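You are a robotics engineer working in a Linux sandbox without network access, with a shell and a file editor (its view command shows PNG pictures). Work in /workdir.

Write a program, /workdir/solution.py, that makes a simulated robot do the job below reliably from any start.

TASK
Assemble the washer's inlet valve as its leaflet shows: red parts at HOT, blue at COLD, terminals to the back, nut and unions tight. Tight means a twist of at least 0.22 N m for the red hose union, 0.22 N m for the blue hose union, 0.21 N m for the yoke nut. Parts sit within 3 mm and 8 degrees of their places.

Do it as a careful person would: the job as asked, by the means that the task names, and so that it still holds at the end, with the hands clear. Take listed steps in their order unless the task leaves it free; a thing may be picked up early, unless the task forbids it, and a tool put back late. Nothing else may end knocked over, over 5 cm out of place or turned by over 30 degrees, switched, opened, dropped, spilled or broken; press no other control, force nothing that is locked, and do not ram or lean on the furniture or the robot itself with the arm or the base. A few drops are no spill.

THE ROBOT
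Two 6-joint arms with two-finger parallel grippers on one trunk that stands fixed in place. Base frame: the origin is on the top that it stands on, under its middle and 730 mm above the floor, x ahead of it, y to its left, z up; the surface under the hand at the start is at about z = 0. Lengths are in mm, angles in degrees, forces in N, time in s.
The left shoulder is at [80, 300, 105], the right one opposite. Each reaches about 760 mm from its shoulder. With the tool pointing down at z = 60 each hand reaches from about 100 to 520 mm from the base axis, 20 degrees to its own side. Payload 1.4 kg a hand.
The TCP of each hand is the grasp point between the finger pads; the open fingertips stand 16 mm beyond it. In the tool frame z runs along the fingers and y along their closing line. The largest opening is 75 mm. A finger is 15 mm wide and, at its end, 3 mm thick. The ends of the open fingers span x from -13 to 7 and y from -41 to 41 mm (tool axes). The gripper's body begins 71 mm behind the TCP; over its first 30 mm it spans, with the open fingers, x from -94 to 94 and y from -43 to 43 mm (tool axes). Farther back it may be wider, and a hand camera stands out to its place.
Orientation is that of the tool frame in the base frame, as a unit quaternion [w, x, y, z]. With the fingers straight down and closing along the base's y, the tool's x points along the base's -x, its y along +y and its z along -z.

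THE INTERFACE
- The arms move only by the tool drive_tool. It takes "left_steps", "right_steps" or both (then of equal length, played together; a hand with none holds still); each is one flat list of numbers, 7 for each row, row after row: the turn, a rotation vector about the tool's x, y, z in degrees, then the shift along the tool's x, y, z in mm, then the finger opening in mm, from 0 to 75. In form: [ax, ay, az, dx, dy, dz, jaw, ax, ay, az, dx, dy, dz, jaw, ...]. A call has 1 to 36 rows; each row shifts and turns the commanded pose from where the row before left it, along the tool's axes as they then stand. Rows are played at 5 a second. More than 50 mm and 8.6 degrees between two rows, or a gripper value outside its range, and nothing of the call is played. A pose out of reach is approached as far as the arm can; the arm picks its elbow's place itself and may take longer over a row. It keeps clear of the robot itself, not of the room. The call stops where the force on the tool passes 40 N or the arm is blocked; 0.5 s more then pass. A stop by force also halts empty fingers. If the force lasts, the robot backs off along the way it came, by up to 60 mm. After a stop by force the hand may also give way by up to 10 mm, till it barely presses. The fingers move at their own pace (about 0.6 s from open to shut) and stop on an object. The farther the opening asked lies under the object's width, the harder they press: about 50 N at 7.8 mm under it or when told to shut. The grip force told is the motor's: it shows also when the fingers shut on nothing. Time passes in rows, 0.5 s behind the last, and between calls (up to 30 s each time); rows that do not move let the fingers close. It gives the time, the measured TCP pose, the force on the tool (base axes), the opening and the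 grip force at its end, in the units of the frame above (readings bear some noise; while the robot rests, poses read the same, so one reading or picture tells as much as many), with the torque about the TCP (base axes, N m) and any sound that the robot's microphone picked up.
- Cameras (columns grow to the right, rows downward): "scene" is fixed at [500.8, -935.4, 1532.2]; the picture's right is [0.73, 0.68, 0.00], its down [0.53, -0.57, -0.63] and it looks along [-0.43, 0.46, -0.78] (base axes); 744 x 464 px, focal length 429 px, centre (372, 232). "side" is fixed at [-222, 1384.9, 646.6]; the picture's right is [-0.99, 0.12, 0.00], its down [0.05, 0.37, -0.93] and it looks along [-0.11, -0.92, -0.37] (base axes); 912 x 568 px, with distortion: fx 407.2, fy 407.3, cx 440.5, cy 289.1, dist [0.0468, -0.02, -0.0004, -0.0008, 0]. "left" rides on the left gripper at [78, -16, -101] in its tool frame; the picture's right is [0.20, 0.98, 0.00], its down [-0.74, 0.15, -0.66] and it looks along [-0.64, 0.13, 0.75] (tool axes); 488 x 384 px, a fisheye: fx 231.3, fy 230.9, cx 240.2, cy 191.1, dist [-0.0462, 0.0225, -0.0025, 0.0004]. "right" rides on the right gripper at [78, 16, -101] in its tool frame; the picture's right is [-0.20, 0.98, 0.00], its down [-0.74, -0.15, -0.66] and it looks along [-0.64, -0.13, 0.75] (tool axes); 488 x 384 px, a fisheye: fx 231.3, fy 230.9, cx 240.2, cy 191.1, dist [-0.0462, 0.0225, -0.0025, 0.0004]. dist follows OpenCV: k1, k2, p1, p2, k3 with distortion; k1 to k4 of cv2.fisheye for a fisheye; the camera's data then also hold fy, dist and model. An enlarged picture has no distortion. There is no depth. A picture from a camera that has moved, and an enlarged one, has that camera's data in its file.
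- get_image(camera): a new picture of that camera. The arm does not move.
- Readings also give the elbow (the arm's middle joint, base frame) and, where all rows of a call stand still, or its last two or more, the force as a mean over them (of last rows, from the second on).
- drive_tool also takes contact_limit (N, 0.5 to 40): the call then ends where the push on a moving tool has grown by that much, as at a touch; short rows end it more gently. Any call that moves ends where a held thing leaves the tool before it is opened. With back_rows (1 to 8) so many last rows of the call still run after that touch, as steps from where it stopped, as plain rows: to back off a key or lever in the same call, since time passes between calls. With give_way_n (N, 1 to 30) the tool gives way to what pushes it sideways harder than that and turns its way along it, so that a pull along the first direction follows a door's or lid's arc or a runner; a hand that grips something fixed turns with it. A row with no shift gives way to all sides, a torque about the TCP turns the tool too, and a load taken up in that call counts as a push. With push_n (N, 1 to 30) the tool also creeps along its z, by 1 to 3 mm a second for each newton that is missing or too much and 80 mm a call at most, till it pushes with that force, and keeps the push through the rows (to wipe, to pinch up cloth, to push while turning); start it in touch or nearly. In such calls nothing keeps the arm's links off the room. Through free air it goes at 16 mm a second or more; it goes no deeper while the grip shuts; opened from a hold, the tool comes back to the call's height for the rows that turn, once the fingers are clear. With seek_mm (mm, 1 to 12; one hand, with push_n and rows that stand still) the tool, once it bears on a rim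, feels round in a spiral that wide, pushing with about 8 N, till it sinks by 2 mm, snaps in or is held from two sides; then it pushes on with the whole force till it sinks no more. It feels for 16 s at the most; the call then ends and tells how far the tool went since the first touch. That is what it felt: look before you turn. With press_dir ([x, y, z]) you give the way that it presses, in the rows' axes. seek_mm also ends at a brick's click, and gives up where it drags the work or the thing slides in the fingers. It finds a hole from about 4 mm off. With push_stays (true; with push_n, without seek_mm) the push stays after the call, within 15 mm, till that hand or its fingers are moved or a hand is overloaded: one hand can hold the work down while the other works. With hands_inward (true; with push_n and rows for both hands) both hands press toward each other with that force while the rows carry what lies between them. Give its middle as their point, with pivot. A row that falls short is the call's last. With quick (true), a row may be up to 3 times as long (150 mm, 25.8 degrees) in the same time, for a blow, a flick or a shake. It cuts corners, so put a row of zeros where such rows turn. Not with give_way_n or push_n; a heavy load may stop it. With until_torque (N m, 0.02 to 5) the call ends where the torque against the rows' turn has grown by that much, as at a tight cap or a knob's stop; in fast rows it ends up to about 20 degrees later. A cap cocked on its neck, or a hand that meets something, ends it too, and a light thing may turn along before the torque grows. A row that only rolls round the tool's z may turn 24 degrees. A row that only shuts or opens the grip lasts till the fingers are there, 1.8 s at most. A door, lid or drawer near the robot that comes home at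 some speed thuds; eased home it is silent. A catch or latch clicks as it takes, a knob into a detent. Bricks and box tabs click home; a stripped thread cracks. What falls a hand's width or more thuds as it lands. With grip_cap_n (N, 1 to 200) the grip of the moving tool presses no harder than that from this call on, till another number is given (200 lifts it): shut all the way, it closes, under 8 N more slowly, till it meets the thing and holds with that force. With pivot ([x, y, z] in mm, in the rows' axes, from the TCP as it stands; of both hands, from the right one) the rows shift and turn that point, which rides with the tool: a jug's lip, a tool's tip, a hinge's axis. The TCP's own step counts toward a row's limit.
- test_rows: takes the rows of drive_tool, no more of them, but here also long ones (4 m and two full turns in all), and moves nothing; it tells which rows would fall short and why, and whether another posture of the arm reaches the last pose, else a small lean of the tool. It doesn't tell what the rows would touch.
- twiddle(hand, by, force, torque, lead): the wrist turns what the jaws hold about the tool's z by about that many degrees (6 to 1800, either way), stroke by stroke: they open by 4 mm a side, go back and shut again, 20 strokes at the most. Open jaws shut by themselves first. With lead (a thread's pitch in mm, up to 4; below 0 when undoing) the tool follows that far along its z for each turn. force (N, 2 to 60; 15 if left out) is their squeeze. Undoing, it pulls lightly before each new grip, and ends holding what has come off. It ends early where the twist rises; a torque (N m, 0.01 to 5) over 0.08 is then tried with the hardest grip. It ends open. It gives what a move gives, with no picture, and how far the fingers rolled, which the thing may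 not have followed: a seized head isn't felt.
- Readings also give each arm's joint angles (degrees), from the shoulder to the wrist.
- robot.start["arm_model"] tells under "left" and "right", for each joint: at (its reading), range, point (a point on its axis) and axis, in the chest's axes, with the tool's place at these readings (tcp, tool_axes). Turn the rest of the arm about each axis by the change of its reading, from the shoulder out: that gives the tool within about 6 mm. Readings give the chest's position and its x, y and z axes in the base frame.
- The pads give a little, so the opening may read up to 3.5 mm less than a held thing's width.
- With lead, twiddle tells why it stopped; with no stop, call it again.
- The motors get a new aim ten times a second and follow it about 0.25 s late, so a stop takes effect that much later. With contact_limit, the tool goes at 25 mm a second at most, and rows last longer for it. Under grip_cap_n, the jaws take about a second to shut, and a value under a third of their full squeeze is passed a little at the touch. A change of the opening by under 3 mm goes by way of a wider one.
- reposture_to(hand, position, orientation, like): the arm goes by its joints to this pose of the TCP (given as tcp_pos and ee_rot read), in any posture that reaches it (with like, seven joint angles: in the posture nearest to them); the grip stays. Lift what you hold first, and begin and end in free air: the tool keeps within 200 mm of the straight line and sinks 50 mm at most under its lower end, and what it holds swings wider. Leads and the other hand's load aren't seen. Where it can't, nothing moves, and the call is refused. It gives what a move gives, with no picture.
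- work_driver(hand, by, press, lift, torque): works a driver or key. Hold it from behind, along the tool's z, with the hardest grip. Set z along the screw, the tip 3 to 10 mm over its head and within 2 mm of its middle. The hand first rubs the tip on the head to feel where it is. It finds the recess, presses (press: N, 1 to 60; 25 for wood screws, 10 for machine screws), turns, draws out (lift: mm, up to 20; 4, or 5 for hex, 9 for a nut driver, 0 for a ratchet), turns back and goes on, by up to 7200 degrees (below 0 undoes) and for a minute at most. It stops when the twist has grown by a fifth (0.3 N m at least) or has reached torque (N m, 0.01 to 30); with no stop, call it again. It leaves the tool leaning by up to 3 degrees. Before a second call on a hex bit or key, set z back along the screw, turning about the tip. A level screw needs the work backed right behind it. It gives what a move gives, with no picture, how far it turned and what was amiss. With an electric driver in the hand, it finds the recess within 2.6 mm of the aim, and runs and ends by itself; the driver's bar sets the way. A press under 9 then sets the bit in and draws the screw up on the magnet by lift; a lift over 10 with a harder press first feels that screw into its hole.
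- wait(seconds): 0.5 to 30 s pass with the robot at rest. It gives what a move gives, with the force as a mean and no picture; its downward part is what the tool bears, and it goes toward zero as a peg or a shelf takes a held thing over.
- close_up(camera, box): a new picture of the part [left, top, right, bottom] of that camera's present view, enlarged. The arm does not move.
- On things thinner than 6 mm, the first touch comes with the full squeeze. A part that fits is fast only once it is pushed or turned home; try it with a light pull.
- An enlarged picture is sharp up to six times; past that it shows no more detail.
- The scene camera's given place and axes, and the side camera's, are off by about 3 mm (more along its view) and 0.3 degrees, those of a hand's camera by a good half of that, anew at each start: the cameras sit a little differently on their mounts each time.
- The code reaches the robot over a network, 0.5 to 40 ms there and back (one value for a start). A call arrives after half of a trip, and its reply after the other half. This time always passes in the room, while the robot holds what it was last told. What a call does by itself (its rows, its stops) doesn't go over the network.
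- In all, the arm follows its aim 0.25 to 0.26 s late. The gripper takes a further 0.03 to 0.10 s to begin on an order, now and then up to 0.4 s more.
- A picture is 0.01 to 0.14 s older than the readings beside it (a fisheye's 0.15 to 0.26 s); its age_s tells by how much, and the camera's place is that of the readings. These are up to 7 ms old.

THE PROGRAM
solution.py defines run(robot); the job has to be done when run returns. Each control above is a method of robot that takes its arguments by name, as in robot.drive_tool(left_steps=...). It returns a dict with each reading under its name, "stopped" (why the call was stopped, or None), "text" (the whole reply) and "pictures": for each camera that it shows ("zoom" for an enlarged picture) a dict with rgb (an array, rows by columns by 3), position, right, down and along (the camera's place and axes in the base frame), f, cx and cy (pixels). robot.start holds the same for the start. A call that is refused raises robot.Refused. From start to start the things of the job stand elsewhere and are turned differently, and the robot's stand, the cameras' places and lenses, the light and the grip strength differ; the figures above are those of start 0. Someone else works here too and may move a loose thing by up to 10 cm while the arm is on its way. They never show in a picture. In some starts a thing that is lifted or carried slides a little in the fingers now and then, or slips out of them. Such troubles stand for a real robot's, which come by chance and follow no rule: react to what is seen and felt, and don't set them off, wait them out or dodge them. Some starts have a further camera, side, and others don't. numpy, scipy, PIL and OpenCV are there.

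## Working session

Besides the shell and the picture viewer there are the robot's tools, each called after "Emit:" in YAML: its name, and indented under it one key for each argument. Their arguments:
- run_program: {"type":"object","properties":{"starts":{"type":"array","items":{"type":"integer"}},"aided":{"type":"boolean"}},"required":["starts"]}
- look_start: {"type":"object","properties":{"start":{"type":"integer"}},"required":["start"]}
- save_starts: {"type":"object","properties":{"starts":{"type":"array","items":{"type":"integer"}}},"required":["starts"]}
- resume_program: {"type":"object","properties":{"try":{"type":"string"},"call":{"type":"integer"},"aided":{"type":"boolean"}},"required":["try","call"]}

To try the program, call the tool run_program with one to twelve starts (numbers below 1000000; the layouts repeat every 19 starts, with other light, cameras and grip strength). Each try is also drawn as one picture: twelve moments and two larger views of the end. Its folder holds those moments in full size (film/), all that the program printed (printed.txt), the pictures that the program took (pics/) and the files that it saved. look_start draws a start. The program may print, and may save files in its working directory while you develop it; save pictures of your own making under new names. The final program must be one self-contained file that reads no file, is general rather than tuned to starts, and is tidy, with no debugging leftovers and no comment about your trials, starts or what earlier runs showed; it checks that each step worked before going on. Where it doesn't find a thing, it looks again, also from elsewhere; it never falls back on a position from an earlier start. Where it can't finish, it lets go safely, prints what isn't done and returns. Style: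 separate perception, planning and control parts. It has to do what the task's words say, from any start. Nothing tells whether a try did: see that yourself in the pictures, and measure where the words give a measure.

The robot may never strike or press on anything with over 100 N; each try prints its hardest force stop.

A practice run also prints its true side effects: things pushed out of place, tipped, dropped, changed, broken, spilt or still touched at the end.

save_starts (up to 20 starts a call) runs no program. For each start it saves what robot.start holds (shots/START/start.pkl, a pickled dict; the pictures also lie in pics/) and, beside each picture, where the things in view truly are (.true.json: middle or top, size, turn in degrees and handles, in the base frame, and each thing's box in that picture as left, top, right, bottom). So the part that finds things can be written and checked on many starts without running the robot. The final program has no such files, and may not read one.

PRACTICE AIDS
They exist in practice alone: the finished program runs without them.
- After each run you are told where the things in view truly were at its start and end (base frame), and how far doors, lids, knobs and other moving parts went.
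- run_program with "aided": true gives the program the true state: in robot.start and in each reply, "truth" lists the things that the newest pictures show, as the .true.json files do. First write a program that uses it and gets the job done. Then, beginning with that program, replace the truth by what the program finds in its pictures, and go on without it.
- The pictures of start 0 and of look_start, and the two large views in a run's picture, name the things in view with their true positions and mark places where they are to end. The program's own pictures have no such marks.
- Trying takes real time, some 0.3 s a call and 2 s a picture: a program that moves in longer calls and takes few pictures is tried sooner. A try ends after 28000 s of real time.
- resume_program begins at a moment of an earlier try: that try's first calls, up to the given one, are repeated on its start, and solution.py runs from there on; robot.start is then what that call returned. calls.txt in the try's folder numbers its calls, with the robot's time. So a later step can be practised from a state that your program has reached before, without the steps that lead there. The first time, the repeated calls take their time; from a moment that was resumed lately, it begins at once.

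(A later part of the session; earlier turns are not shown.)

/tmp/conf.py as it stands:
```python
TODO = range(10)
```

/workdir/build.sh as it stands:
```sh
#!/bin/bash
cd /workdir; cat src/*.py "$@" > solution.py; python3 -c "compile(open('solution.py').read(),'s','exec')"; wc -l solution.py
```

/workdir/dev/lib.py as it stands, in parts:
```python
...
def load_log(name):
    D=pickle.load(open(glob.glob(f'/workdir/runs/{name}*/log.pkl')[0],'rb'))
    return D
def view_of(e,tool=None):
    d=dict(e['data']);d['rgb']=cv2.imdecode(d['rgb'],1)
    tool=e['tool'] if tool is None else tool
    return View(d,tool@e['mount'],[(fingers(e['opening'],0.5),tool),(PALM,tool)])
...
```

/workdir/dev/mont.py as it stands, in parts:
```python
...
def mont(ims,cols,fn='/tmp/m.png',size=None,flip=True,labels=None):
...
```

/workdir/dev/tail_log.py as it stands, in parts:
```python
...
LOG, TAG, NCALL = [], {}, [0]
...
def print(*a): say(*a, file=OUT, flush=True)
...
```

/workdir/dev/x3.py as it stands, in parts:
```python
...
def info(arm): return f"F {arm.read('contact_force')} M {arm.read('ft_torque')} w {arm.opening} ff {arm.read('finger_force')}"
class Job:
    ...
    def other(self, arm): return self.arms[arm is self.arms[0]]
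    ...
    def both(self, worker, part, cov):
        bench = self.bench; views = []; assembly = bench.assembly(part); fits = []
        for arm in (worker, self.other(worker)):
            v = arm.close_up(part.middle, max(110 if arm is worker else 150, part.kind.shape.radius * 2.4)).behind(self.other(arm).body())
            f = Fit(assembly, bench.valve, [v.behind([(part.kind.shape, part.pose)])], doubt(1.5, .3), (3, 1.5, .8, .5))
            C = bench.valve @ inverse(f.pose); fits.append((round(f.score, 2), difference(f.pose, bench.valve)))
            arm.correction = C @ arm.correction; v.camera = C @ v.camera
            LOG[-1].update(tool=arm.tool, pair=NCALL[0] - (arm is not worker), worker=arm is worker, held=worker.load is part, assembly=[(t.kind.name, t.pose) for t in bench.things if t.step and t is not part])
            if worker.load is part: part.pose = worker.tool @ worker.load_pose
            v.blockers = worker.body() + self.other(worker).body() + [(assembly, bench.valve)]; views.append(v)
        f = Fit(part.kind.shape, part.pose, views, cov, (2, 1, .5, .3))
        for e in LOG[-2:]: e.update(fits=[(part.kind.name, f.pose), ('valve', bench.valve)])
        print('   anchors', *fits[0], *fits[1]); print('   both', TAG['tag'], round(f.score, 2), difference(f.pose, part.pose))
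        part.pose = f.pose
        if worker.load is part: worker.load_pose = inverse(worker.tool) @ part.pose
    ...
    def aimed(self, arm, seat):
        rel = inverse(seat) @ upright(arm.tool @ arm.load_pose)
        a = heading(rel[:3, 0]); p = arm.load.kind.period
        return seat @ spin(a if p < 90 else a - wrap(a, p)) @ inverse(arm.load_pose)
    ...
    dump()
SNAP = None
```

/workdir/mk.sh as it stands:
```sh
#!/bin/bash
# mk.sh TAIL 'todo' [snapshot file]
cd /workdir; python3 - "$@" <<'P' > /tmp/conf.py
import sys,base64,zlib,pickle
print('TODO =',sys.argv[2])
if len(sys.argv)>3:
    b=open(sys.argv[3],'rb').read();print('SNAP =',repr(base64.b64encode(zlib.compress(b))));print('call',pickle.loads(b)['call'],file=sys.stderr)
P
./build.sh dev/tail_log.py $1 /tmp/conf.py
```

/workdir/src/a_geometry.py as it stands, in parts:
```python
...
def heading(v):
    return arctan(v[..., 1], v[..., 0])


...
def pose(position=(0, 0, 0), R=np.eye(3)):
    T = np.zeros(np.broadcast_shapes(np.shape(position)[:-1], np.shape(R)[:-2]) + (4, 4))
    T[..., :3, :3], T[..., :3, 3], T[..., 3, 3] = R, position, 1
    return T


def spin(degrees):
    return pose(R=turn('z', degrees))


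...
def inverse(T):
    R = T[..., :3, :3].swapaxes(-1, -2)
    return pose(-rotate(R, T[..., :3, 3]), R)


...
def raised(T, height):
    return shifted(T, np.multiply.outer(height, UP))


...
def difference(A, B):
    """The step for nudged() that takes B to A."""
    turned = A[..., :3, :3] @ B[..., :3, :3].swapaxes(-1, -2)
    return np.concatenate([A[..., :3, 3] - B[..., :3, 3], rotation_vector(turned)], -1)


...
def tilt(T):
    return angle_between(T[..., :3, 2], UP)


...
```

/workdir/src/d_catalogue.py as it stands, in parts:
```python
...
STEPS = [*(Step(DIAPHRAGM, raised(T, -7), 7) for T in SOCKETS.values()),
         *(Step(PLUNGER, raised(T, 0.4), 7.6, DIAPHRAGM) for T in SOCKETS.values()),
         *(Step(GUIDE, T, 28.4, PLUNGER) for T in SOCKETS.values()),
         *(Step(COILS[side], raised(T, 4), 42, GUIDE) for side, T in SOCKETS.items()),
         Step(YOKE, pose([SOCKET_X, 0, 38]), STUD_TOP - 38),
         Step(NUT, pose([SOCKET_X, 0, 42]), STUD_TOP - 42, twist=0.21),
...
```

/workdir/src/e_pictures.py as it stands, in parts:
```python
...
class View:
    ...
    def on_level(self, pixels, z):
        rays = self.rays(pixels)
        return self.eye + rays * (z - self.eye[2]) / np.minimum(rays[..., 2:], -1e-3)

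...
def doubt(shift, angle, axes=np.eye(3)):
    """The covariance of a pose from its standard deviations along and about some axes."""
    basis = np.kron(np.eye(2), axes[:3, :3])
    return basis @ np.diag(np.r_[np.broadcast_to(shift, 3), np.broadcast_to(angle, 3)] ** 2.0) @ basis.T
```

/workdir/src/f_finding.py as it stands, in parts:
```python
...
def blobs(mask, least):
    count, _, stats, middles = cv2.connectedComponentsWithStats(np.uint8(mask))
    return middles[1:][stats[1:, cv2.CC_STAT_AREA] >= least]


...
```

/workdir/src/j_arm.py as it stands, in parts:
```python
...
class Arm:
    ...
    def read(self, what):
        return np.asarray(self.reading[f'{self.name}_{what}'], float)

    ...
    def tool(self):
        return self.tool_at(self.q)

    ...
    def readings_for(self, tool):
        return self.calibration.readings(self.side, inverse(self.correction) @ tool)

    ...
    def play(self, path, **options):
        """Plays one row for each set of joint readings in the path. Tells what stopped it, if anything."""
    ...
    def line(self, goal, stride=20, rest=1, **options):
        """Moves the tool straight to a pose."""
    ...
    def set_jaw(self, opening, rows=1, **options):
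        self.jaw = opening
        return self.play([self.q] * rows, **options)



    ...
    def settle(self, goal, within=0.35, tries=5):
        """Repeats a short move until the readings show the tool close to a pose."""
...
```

```bash
cd /workdir; for s in 5 12 4; do grep 'SNAP\|Trouble\|Error' runs/016_start$s/out.txt | tr '\n' ';'; echo; done; cut -c1-150 runs/016_start5/out.txt | grep -v 'lifted\|fit \|grasp\|SNAP'
```

```text
SNAP open 34 t 45.0 real 51 cpu 6;SNAP 0 68 t 76.6 real 104 cpu 7;SNAP 1 91 t 103.9 real 150 cpu 9;SNAP 2 109 t 123.5 real 184 cpu 10;SNAP 3 131 t 145.4 real 223 cpu 11;SNAP 4 162 t 173.8 real 270 cpu 13;SNAP 5 200 t 209.5 real 326 cpu 14;SNAP 6 243 t 264.6 real 408 cpu 17;SNAP 7 276 t 297.8 real 475 cpu 20;SNAP 8 300 t 323.1 real 514 cpu 21;SNAP screw9 318 t 344.9 real 551 cpu 22;    raise Trouble('screw');<run_path>.Trouble: screw;
AttributeError: 'NoneType' object has no attribute 'information';
AttributeError: 'NoneType' object has no attribute 'information';
[373.89  68.37  47.  ] 0.11245962359956126 [ 0.25 -0.58  0.  ] [ 0.01  0.28 -0.07 -1.36 -0.09 -0.64]
[373.67  70.08  47.  ] 0.09177275616197893 [ 0.1  -0.67  0.  ] [-0.41  0.71  0.43 -0.81 -0.66 -0.63]
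16
== diaphragm left True lean 0 [-22.  26.  86.  69.   1. -97.]
   anchors 0.0 [0. 0. 0. 0. 0. 0.] 0.74 [ 0.41  0.26  0.3   0.15 -0.06 -0.01]
   both aim 0.59 [ 0.25 -0.03  0.1   0.18 -0.55  0.01]
   above [-0.89  0.36  8.62  0.1   0.11 -0.1 ]
   [56] stopped: touch
   down [-0.39 -0.41  6.63 -0.24 -0.01 -0.1 ] F [-2.   0.  -1.1] M [-0.01  0.04 -0.01] w 15.2 ff 26.4
   anchors 0.59 [-0.07 -0.45  0.05  0.09  0.15 -0.21] 0.74 [ 0.03  0.01 -0.03 -0.01 -0.03 -0.01]
   both aim 0.59 [-0.39 -0.71  0.72 -0.58  1.08 -0.31]
   above [ 0.09 -0.67  9.19  0.17 -0.11  0.02]
   [64] stopped: touch
   down [-0.98  0.07  0.99 -0.06  0.    0.11] F [-4.3  1.3 -0.6] M [-0.02 -0.02 -0.02] w 15.2 ff 25.8
   anchors 0.55 [-0.08  0.16  0.16  0.   -0.12  0.05] 0.75 [-0.04 -0.   -0.08  0.01  0.02  0.02]
   both seated 0.69 [-0.4   0.53  0.39 -0.45  0.12 -0.66]
   seated at [-0.4   0.53  0.39 -0.45  0.12 -0.66]
== diaphragm left True lean 15 [-38.  34.  72.  63.  10.  37.]
   anchors 0.75 [-0.07  0.18  0.27 -0.05 -0.56 -0.14] 0.68 [ 0.46 -0.32 -0.02  0.04 -0.   -0.2 ]
   both aim 0.6 [ 0.2   0.03  0.08 -0.83  0.2   0.09]
   above [-0.08  0.38  8.74  0.13 -0.07 -0.1 ]
   [87] stopped: touch
   down [-0.46 -0.12 -0.25 -0.12 -0.02 -0.12] F [0.1 0.  1.4] M [0.01 0.   0.02] w 15.2 ff 26.2
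   anchors 0.66 [-0.35 -0.51 -0.35 -0.1   0.5   0.08] 0.67 [ 0.31 -0.1   0.66 -0.01 -0.09  0.  ]
   both seated 0.6 [-0.27 -0.17  0.5   0.32  0.5  -0.14]
   seated at [-0.27 -0.17  0.5   0.32  0.5  -0.14]
== plunger left True lean 10 [-28.  27.  80.  65.  -4. -27.]
   anchors 0.8 [ 0.7   0.85 -1.06  0.2  -0.16  0.09] 0.71 [-0.06 -0.03 -0.11 -0.02  0.01  0.01]
   both aim 0.57 [ 0.08 -0.07 -0.39  0.25  0.48  0.01]
   above [ 0.17 -0.16  9.71  0.17 -0.1   0.12]
   [105] stopped: touch
   down [ 0.36 -0.3  -0.16 -0.18 -0.21  0.2 ] F [-0.9  1.2  0.6] M [ 0.03 -0.01  0.04] w 8.7 ff 33.6
   anchors 0.6 [-0.37 -0.48  0.98 -0.23  0.07 -0.03] 0.7 [ 0.01  0.06  0.02 -0.   -0.02 -0.02]
   both seated 0.73 [ 0.8   0.15 -0.16  0.02  0.57  0.03]
   seated at [ 0.44  0.8  -0.16  0.02  0.57  0.03]
== plunger right True lean 20 [45. 39. 63. 62. 10. 29.]
   anchors 0.0 [0. 0. 0. 0. 0. 0.] 0.76 [-1.19  0.06 -0.93  0.24  0.17 -0.  ]
   both aim 0.72 [-0.47  0.35 -1.13 -0.17  0.23 -0.01]
   above [-0.02 -0.2   9.82 -0.12  0.11 -0.11]
   down [ 0.46 -0.03 -0.73  0.14 -0.2  -0.07] F [1.8 2.6 4.9] M [ 0.    0.06 -0.03] w 8.7 ff 34.8
   anchors 0.61 [ 1.12 -1.07  0.62  0.13  0.07 -0.09] 0.74 [ 0.08  0.11 -0.04  0.03  0.    0.  ]
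   both seated 0.64 [ 0.05  0.61  0.02  0.23  0.24 -0.03]
   seated at [-0.09  0.36  0.02  0.23  0.24 -0.03]
== plunger guide left True lean 15 [-29.  23.  86.  59.  -7. -28.]
   anchors 0.88 [ 0.08  0.2  -1.54  0.31 -0.05 -0.01] 0.69 [-0.7   0.76  0.03  0.02 -0.23  0.05]
   both aim 0.54 [-0.02 -0.24 -0.77  0.36  0.4   0.1 ]
   above [ 0.08  0.07 30.81  0.06  0.04  0.23]
   [146] stopped: touch
   down [ 0.09  0.33  7.62 -0.05  0.04  0.21] F [-5.   2.5 -1.2] M [-0.01  0.    0.02] w 22.0 ff 26.2
   anchors 0.52 [ 1.1   0.93 -0.14 -0.21  0.25  0.26] 0.71 [ 0.26  0.46 -0.43  0.02 -0.02 -0.  ]
   both aim 0.55 [ 0.25  0.35  0.21 -0.15  0.14 -0.19]
   above [-0.76 -0.15  9.21  0.12  0.16  0.02]
   [154] stopped: touch
   down [-1.28 -0.44  9.14 -0.11 -0.08 -0.02] F [-3.5  2.7 -1.8] M [-0.01 -0.01 -0.05] w 22.0 ff 25.8
   anchors 0.66 [-1.16 -1.29  0.64  0.    0.01 -0.14] 0.7 [ 0.01 -0.06 -0.02 -0.01 -0.   -0.01]
   both aim 0.53 [ 0.02  0.07 -0.08  0.12  0.09  0.45]
   above [ 0.03  0.12 11.14 -0.25 -0.11  0.19]
   [158] stopped: touch
   down [-0.52  0.15  0.82  0.11 -0.11  0.13] F [-2.6  2.  -0.3] M [-0.01  0.    0.02] w 22.0 ff 26.3
   anchors 0.63 [-0.    0.37  0.72 -0.07 -0.16 -0.13] 0.72 [ 0.04 -0.   -0.08 -0.02  0.03 -0.01]
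   both seated 0.51 [-0.01  0.21  0.24  0.03 -0.47 -1.21]
   seated at [ 0.7   1.    0.24  0.03 -0.47 -1.21]
== plunger guide right True lean 20 [44. 37. 65. 58. -0. -1.]
   anchors 0.0 [0. 0. 0. 0. 0. 0.] 0.72 [-0.76 -0.03 -0.27  0.01  0.03  0.04]
   both aim 0.29 [ 0.68  0.03  0.95 -0.92  0.75  0.1 ]
   above [ 0.9   1.27 32.69  0.06 -0.09  0.17]
   [180] stopped: touch
   down [-0.7  -1.03 11.86  0.11 -0.05 -0.18] F [-3.1 -3.3 -0.6] M [-0.02 -0.03  0.03] w 21.9 ff 26.1
   anchors 0.41 [ 0.79 -0.5   0.39  0.01  0.16 -0.13] 0.73 [ 0.02 -0.06 -0.22  0.02  0.02  0.  ]
   both aim 0.5 [-0.18  0.31 -1.81  0.44 -0.06 -0.63]
   above [-0.98 -1.18 12.94 -0.27  0.14  0.11]
   [188] stopped: touch
   down [-0.12  0.79  6.99  0.11 -0.21  0.16] F [2.1 2.3 0.6] M [-0.01  0.04 -0.02] w 21.9 ff 26.3
   anchors 0.52 [-0.58  0.7   0.46  0.18 -0.19  0.15] 0.74 [ 0.07 -0.08 -0.11 -0.    0.04 -0.01]
   both aim 0.5 [-0.03 -0.04  0.   -0.08 -0.01 -1.2 ]
   above [-0.68 -0.22  9.47 -0.16 -0.03  0.1 ]
   [196] stopped: touch
   down [-0.3  -0.5   0.03  0.3  -0.23  0.08] F [-0.6 -0.3  0.2] M [-0.03 -0.02 -0.01] w 21.9 ff 25.9
   anchors 0.5 [-0.16 -0.63 -0.49 -0.12  0.08  0.01] 0.74 [-0.01 -0.01  0.01  0.   -0.01 -0.01]
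   both seated 0.5 [ 0.03 -0.06  0.17  0.14 -0.2  -2.04]
   seated at [ 0.06  0.18  0.17  0.14 -0.2  -2.04]
== red coil right False lean 15 [ 55.   1. 121.  47.  -8. -33.]
   [213] stopped: touch
   staged [ 0.   -0.28 -0.45  0.06 -0.29  0.12] F [-1.6 -3.4  1. ] M [0.04 0.03 0.02] w 37.6 ff 26.7
== red coil left True lean 20 [-30.  19.  91.  54.  -9. -28.]
   anchors 0.81 [ 0.74 -0.15 -0.74  0.04 -0.12  0.21] 0.67 [ 0.65  0.2   0.2   0.24  0.01 -0.12]
   both aim 0.59 [-0.36 -0.34 -0.39  0.37  0.86 -0.12]
   above [-0.05  0.27 43.78  0.33  0.05  0.1 ]
   [239] stopped: touch
   down [-0.14  0.89  0.59 -0.14  0.29  0.13] F [-1.3  0.8 -0.8] M [0.05 0.   0.  ] w 37.6 ff 25.8
   anchors 0.47 [-0.62  0.67  0.4  -0.16 -0.05 -0.05] 0.64 [-0.16  0.14 -0.34 -0.04  0.04  0.02]
   both seated 0.69 [0.2  0.55 1.03 0.38 0.07 0.74]
   seated at [0.51 1.53 1.03 0.38 0.07 0.74]
== blue coil left True lean 20 [-39.  29.  76.  60. -12. -38.]
   anchors 0.77 [ 0.42  0.28 -0.39  0.01 -0.24  0.13] 0.7 [-0.09 -0.03  0.01 -0.03 -0.06  0.05]
   both aim 0.59 [-0.33 -0.29 -0.13  0.76  0.18 -0.24]
   above [ 0.24  0.21 44.68 -0.19 -0.13  0.21]
   [258] stopped: touch
   down [-1.65  0.79  1.64  0.05  0.21  0.14] F [-3.4  3.7 -2.3] M [ 0.01 -0.02  0.  ] w 37.6 ff 27.1
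   anchors 0.35 [-0.61  0.05 -0.42  0.15 -0.41  0.01] 0.6 [-0.04 -0.03  0.01 -0.04  0.01  0.02]
   both aim 0.54 [ 0.41  0.2  -0.01 -0.84 -0.33  0.07]
   above [0.17 0.16 4.46 0.   0.19 0.12]
   [264] stopped: touch
   down [-1.27  0.67  2.    0.02  0.08  0.01] F [-4.5  3.6 -2.1] M [-0.03  0.   -0.02] w 37.6 ff 27.1
   anchors 0.5 [-0.31 -0.58  0.61 -0.07  0.67 -0.11] 0.6 [-0.04 -0.05  0.06 -0.03  0.    0.  ]
   both aim 0.62 [ 0.16  0.25 -0.07  0.34  0.02  0.18]
   above [-0.44  0.29  5.01 -0.06  0.22 -0.15]
   [272] stopped: touch
   down [-1.24  0.72  0.84 -0.18  0.11 -0.17] F [-2.   1.2 -1.6] M [ 0.02 -0.02 -0.01] w 37.6 ff 27.7
   anchors 0.44 [ 0.29  0.53 -0.35  0.15 -0.34 -0.1 ] 0.59 [ 0.01 -0.03  0.07  0.07  0.05 -0.03]
   both seated 0.62 [-1.43  0.1   0.89  0.23  0.37  0.34]
   seated at [-1.54  0.16  0.89  0.23  0.37  0.34]
== coil yoke left True lean 20 [-32.  26.  77.  67.  17.  57.]
   anchors 0.7 [ 0.37  0.52 -0.69 -0.45 -0.34  0.26] 0.64 [ 0.24  0.59 -0.49  0.09 -0.04 -0.04]
   both aim 0.54 [-0.07  0.33 -0.19  0.05  0.34  0.94]
   above [ 0.85 -0.36 26.6  -0.23 -0.29 -0.2 ]
   [296] stopped: touch
   down [-0.88 -0.15  0.71 -0.23 -0.29 -0.2 ] F [-2.1  0.5 -1.1] M [ 0.03  0.01 -0.01] w 25.7 ff 25.6
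   anchors 0.61 [-0.67 -0.94 -0.1   0.31 -0.05 -0.38] 0.6 [ 0.04 -0.16 -0.1   0.02  0.25 -0.06]
   both seated 0.66 [ 0.07  0.34  1.    0.13 -0.71 -0.79]
   seated at [ 0.07  0.34  1.    0.13 -0.71 -0.79]
== yoke nut left True lean 15 [-34.  27.  74.  65.  -0.  -3.]
   anchors 0.82 [-0.29 -1.23 -0.97 -0.24 -0.09 -0.07] 0.6 [ 0.29 -0.05 -0.18  0.02  0.1  -0.07]
   both aim 0.58 [ 1.11 -0.39 -0.47  1.46 -2.15  0.51]
   above [ 0.43 -0.66 21.09  0.11 -0.19 -0.21]
Traceback (most recent call last):
  File "solution.py", line 1252, in run
    try: experiment(Spy(robot))
         ~~~~~~~~~~^^^^^^^^^^^^
  File "solution.py", line 1250, in experiment
    else: job.install(STEPS[i]); job.snapshot(i)
          ~~~~~~~~~~~^^^^^^^^^^
  File "solution.py", line 1237, in install
    self.snapshot('screw%d' % [s is step for s in STEPS].index(True)); self.screw(arm, part, step)
                                                                       ~~~~~~~~~~^^^^^^^^^^^^^^^^^
  File "solution.py", line 1243, in screw
    raise Trouble('screw')
<run_path>.Trouble: screw
```

```bash
cd /workdir; export OMP_NUM_THREADS=1 OPENBLAS_NUM_THREADS=1
python3 - <<'E'
p='/workdir/dev/x3.py';s=open(p).read()
s=s.replace("""        for arm in (worker, self.other(worker)):
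""","""        for arm in (worker, self.other(worker)):
            if worker.load is part: part.pose = worker.tool @ worker.load_pose
""")
s=s.replace("SNAP = None",'''def e_nut(job):
    arm = [a for a in job.arms if a.load][0]; part = arm.load; step = STEPS[9]; seat = job.bench.valve @ step.seat
    goal = job.aimed(arm, seat)
    def state(name):
        T = arm.tool @ arm.load_pose; print(name, difference(T, seat)[:3], 'tilt', round(tilt(T), 1), 'yaw', round(heading(T[:3, 0])), info(arm), 't', job.robot.t)
    def about(T, a): return seat @ spin(a) @ inverse(seat) @ T
    def stroke(T, a, lead, **o):
        n = int(abs(a) / 8.2) + 1; s = np.linspace(0, 1, n + 1)[1:]
        return arm.play(arm.readings_for(raised(about(T, a * s), lead * s)), **o)
    stroke(arm.tool, 60, 0); goal = job.aimed(arm, seat); arm.settle(raised(goal, step.entry + 2))
    arm.line(raised(goal, step.entry - 8), stride=2, contact_limit=7); state('touch')
    TAG.update(tag='nut'); job.both(arm, part, doubt(1.5, 1.5)); state('seen')
    for k in range(7):
        goal = job.aimed(arm, seat); T = raised(goal, difference(arm.tool, goal)[2])
        stroke(T, -120, 0, push_n=3, press_dir=(-arm.tool[2, :3]).tolist(), until_torque=.25); state('turned')
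        goal = job.aimed(arm, seat); T = raised(goal, difference(arm.tool, goal)[2])
        part.pose = arm.tool @ arm.load_pose
        arm.set_jaw(36, 2); arm.load = None; state('open')
        if k % 2 == 0: job.both(arm, part, doubt(1.5, 3)); print('   nut at', difference(part.pose, seat), heading(part.pose[:3, 0]))
        stroke(T, 120, 0); state('back')
        arm.set_jaw(0, 2, grip_cap_n=30); arm.load = part; state('shut')
SNAP = None''')
open(p,'w').write(s)
E
./mk.sh dev/x3.py '[e_nut]' runs/016_start5/snap_screw9.pkl
cat > /tmp/a.py <<'E'
import sys; sys.path.insert(0,'/workdir/dev')
from lib import *
ims=[]
for n in ('016_start12','016_start4'):
    e=load_log(n)['log'][-1];v=view_of(e)
    r, g, b = np.moveaxis(cv2.GaussianBlur(v.rgb, (0, 0), 0.8) + 1.0, 2, 0)
    print(v.on_level(blobs((r > 2.0 * g) & (r > 45), 15),47),v.on_level(blobs((b > 1.7 * r) & (b > 45), 15),47))
    ims.append(v.rgb)
mont(ims,2,size=700)
E
python3 /tmp/a.py
```

```text
1279 solution.py
[[ 444.12 -226.32   47.  ]] [[335.23 -20.96  47.  ]
 [191.19 327.96  47.  ]
 [326.91 431.14  47.  ]]
[[ 277.42  140.49   47.  ]
 [ 284.68  128.18   47.  ]
 [ 192.74 -142.9    47.  ]
 [ 380.33   -1.38   47.  ]
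 [ 341.62 -269.95   47.  ]
 [ 284.18 -532.28   47.  ]
 [ 339.7  -553.     47.  ]] [[437.86 355.2   47.  ]]call 318
```

View /tmp/m.png

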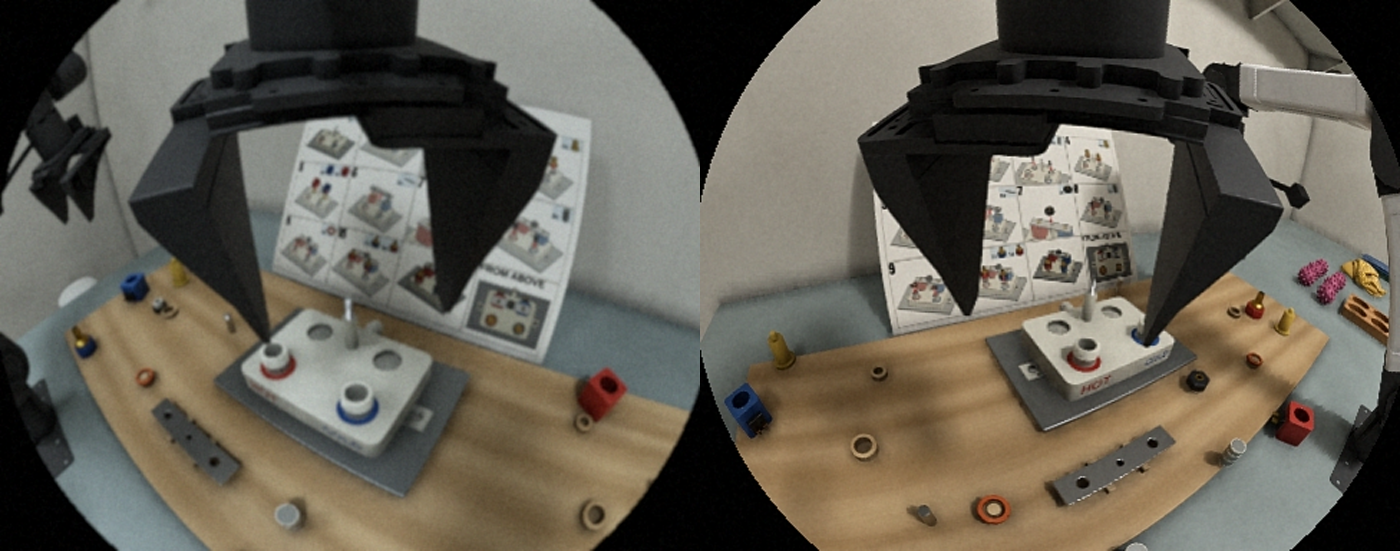

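Emit:
resume_program:
  try: "016_start5"
  call: 318
  aided: true

```text
start 5: the program ran to its end; ended at 394 s after 30 calls; force stops 0; side effects: iv nut is still touched; picture: runs/017_start5/film.png
truly, at the start (base frame, mm): diaphragm middle [172.0, 203.0, 20.0], turned 45.0 degrees; plunger middle [312.0, 455.0, 26.0], turned 177.0 degrees; plunger guide middle [295.0, 287.0, 35.0], turned -127.0 degrees; red coil middle [521.0, -253.0, 17.0], turned 119.0 degrees; strainer middle [481.0, 439.0, 28.0], turned -52.0 degrees; hose washer middle [239.0, 260.0, 22.0], turned -90.0 degrees; diaphragm middle [141.0, -66.0, 8.0], turned -53.0 degrees; plunger middle [409.0, -207.0, 26.0], turned -38.0 degrees; plunger guide middle [396.0, -265.0, 35.0], turned -112.0 degrees; blue coil middle [262.0, 408.0, 29.0], turned -84.0 degrees; strainer middle [173.0, 100.0, 28.0], turned -62.0 degrees; coil yoke middle [229.0, 145.0, 22.0], turned -90.0 degrees; red hose union middle [192.0, -209.0, 35.0], turned -175.0 degrees; blue hose union middle [341.0, 395.0, 35.0], turned -61.0 degrees; yoke nut middle [244.0, 30.0, 21.0], turned -151.0 degrees; valve body middle [372.0, 70.0, 60.0], turned -90.0 degrees
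truly, at the end (base frame, mm): diaphragm middle [353.0, 87.0, 48.0], turned -176.0 degrees; plunger middle [353.0, 87.0, 62.0], turned -149.0 degrees; plunger guide middle [353.0, 86.0, 71.0], turned -57.0 degrees; red coil middle [355.0, 93.0, 69.0], turned -24.0 degrees; strainer middle [481.0, 439.0, 28.0], turned -52.0 degrees; hose washer middle [239.0, 260.0, 22.0], turned -90.0 degrees; diaphragm middle [423.0, 46.0, 48.0], turned -41.0 degrees; plunger guide middle [423.0, 47.0, 71.0], turned -10.0 degrees; blue coil middle [427.0, 54.0, 69.0], turned -24.0 degrees; strainer middle [173.0, 100.0, 28.0], turned -62.0 degrees; hose washer middle [239.0, -120.0, 22.0], turned -90.0 degrees; coil yoke middle [388.0, 66.0, 89.0], turned -29.0 degrees; red hose union middle [192.0, -209.0, 35.0], turned -175.0 degrees; blue hose union middle [346.0, 446.0, 35.0], turned -60.0 degrees; yoke nut middle [388.0, 66.0, 104.0], turned -123.0 degrees; valve body middle [374.0, 43.0, 60.0], turned -31.0 degrees
```

```bash
cd /workdir; cut -c1-200 runs/017_start5/out.txt | grep -v anchors
```

```text
touch [ 0.54  1.01 11.5 ] tilt 0.2 yaw -89 F [ 0.6 -0.6  1.2] M [ 0.06  0.01 -0.04] w 27.2 ff 30.9 t 353.5
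   both nut 0.69 [-0.18 -0.03 -0.28 -1.58 -0.64  0.47]
seen [-0.49 -0.22 11.5 ] tilt 1.9 yaw -89 F [ 0.6 -0.6  1.2] M [ 0.06  0.01 -0.04] w 27.2 ff 30.9 t 353.5
turned [-0.15  0.59  6.05] tilt 0.6 yaw 152 F [-4.7  1.9  4.9] M [0.03 0.09 0.05] w 27.2 ff 30.9 t 357.8
open [-0.56  0.79  6.35] tilt 0.6 yaw 152 F [ 1.6 -0.4  1.3] M [ 0.01  0.03 -0.02] w 36.2 ff 0.0 t 359.2
   both nut 0.71 [0.66 0.06 0.54 0.52 0.49 1.16]
   nut at [  0.5    0.65   6.59  -0.02  -0.38 153.38] 153.47175328818085
back [ 0.72 -2.44  1.76] tilt 0.7 yaw -89 F [-4.3  3.2 -3.2] M [-0.05  0.01 -0.02] w 36.2 ff 0.0 t 363.0
shut [-0.24 -1.44  2.05] tilt 0.8 yaw -89 F [-3.4  3.6  0. ] M [-0.21 -0.13 -0.02] w 27.1 ff 31.0 t 364.3
turned [0.4  0.1  0.34] tilt 0.5 yaw 152 F [-3.8  2.4  6.4] M [-0.01 -0.13  0.07] w 27.1 ff 30.8 t 367.9
open [0.1  0.39 0.55] tilt 0.5 yaw 152 F [ 0.8 -1.   1.1] M [0.   0.03 0.02] w 36.1 ff 0.0 t 369.4
back [ 1.38 -1.64 -3.89] tilt 0.4 yaw -89 F [-0.3  0.7  0.5] M [ 0.02  0.   -0.02] w 36.1 ff 0.0 t 372.9
shut [ 0.59 -0.73 -3.48] tilt 0.4 yaw -89 F [-3.4  2.7 -0.2] M [-0.11 -0.05 -0.03] w 27.1 ff 31.2 t 374.2
turned [ 0.33 -0.54 -4.94] tilt 0.7 yaw 152 F [-4.8  2.9  3.7] M [-0.12 -0.05  0.05] w 27.1 ff 30.4 t 377.9
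open [ 0.06 -0.11 -4.53] tilt 0.6 yaw 152 F [ 0.1 -0.6  1.8] M [0.01 0.03 0.03] w 36.1 ff 0.0 t 379.2
   both nut 0.16 [-0.23 -0.54 -0.22  3.67  0.27 -0.34]
   nut at [  0.1   -1.08  -5.16   1.    -4.06 151.56] 151.73121465637783
back [-8.51  0.39 -7.72] tilt 2.1 yaw -95 F [-5.5  3.4  0.6] M [-0.26 -0.09 -1.15] w 39.5 ff 23.2 t 383.0
shut [-8.46  0.32 -7.55] tilt 2.3 yaw -95 F [-5.6  3.2  0.4] M [-0.34 -0.2  -1.02] w 39.4 ff 30.9 t 384.0
   [344] stopped: stopped in row 10 (left hand): the torque grew by the amount asked; the commanded pose is now the measured one
turned [-3.08 -8.24 -8.08] tilt 2.5 yaw -156 F [ 1.2 -2.6  2.6] M [ 0.15 -0.18  0.03] w 26.6 ff 29.8 t 386.5
open [-3.22 -8.62 -8.07] tilt 2.4 yaw -156 F [-0.4 -0.3 -0.2] M [0.   0.04 0.01] w 35.5 ff 0.0 t 388.1
back [ 0.83 18.3  -6.22] tilt 3.8 yaw -37 F [3.3 2.4 4.7] M [ 0.08  0.03 -0.09] w 35.5 ff 0.0 t 391.6
   [347] stopped: stopped in row 2 (left hand): the held thing left the tool; the commanded pose is now the measured one
shut [-6.27 28.11 -8.49] tilt 5.3 yaw -37 F [ 3.4 -2.9  0.9] M [ 0.06 -0.01  0.02] w 0.0 ff 40.8 t 393.7
Traceback (most recent call last):
  File "solution.py", line 1253, in run
    try: experiment(Spy(robot))
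         ~~~~~~~~~~^^^^^^^^^^^^
  File "solution.py", line 1250, in experiment
    if callable(i): i(job)
                    ~^^^^^
  File "solution.py", line 1270, in e_nut
    stroke(T, -120, 0, push_n=3, press_dir=(-arm.tool[2, :3]).tolist(), until_torque=.25); state('turned')
    ~~~~~~^^^^^^^^^^^^^^^^^^^^^^^^^^^^^^^^^^^^^^^^^^^^^^^^^^^^^^^^^^^^^^^^^^^^^^^^^^^^^^^
  File "solution.py", line 1264, in stroke
    return arm.play(arm.readings_for(raised(about(T, a * s), lead * s)), **o)
           ~~~~~~~~^^^^^^^^^^^^^^^^^^^^^^^^^^^^^^^^^^^^^^^^^^^^^^^^^^^^^^^^^^
  File "solution.py", line 1004, in play
    self.reading = self.robot.drive_tool(**steps, **options)
                   ~~~~~~~~~~~~~~~~~~~~~^^^^^^^^^^^^^^^^^^^^
  File "solution.py", line 1070, in call
    s.last = r = getattr(s.robot, name)(**kw)
                 ~~~~~~~~~~~~~~~~~~~~~~^^^^^^
Refused: row 1 steps farther than a row can; nothing moved
```

```bash
cd /workdir; ls; wc -l src/* dev/*.py; cat mk.sh
```

```text
build.sh
dev
mk.sh
old
pics
runs
shots
solution.py
src
start0
   132 src/a_geometry.py
   116 src/b_shapes.py
    85 src/c_robot_model.py
   134 src/d_catalogue.py
   172 src/e_pictures.py
    42 src/f_finding.py
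    55 src/g_calibration.py
   112 src/h_planning.py
    79 src/i_transfers.py
   127 src/j_arm.py
    32 dev/base0.py
    39 dev/bundle.py
    72 dev/eng.py
    27 dev/kin0.py
    27 dev/kin1.py
    44 dev/lib.py
    14 dev/mont.py
    24 dev/p1.py
    66 dev/parts0.py
    36 dev/pm.py
    14 dev/show.py
    20 dev/t1.py
    32 dev/t2.py
    19 dev/t3.py
    33 dev/t4.py
    45 dev/t5.py
    40 dev/t6.py
    26 dev/t7.py
    59 dev/t8.py
    36 dev/tail_log.py
    10 dev/u1.py
    16 dev/u2.py
    48 dev/u3.py
    44 dev/u4.py
    40 dev/util0.py
    74 dev/x1.py
   176 dev/x2.py
   187 dev/x3.py
  2354 total
#!/bin/bash
# mk.sh TAIL 'todo' [snapshot file]
cd /workdir; python3 - "$@" <<'P' > /tmp/conf.py
import sys,base64,zlib,pickle
print('TODO =',sys.argv[2])
if len(sys.argv)>3:
    b=open(sys.argv[3],'rb').read();print('SNAP =',repr(base64.b64encode(zlib.compress(b))));print('call',pickle.loads(b)['call'],file=sys.stderr)
P
./build.sh dev/tail_log.py $1 /tmp/conf.py
```

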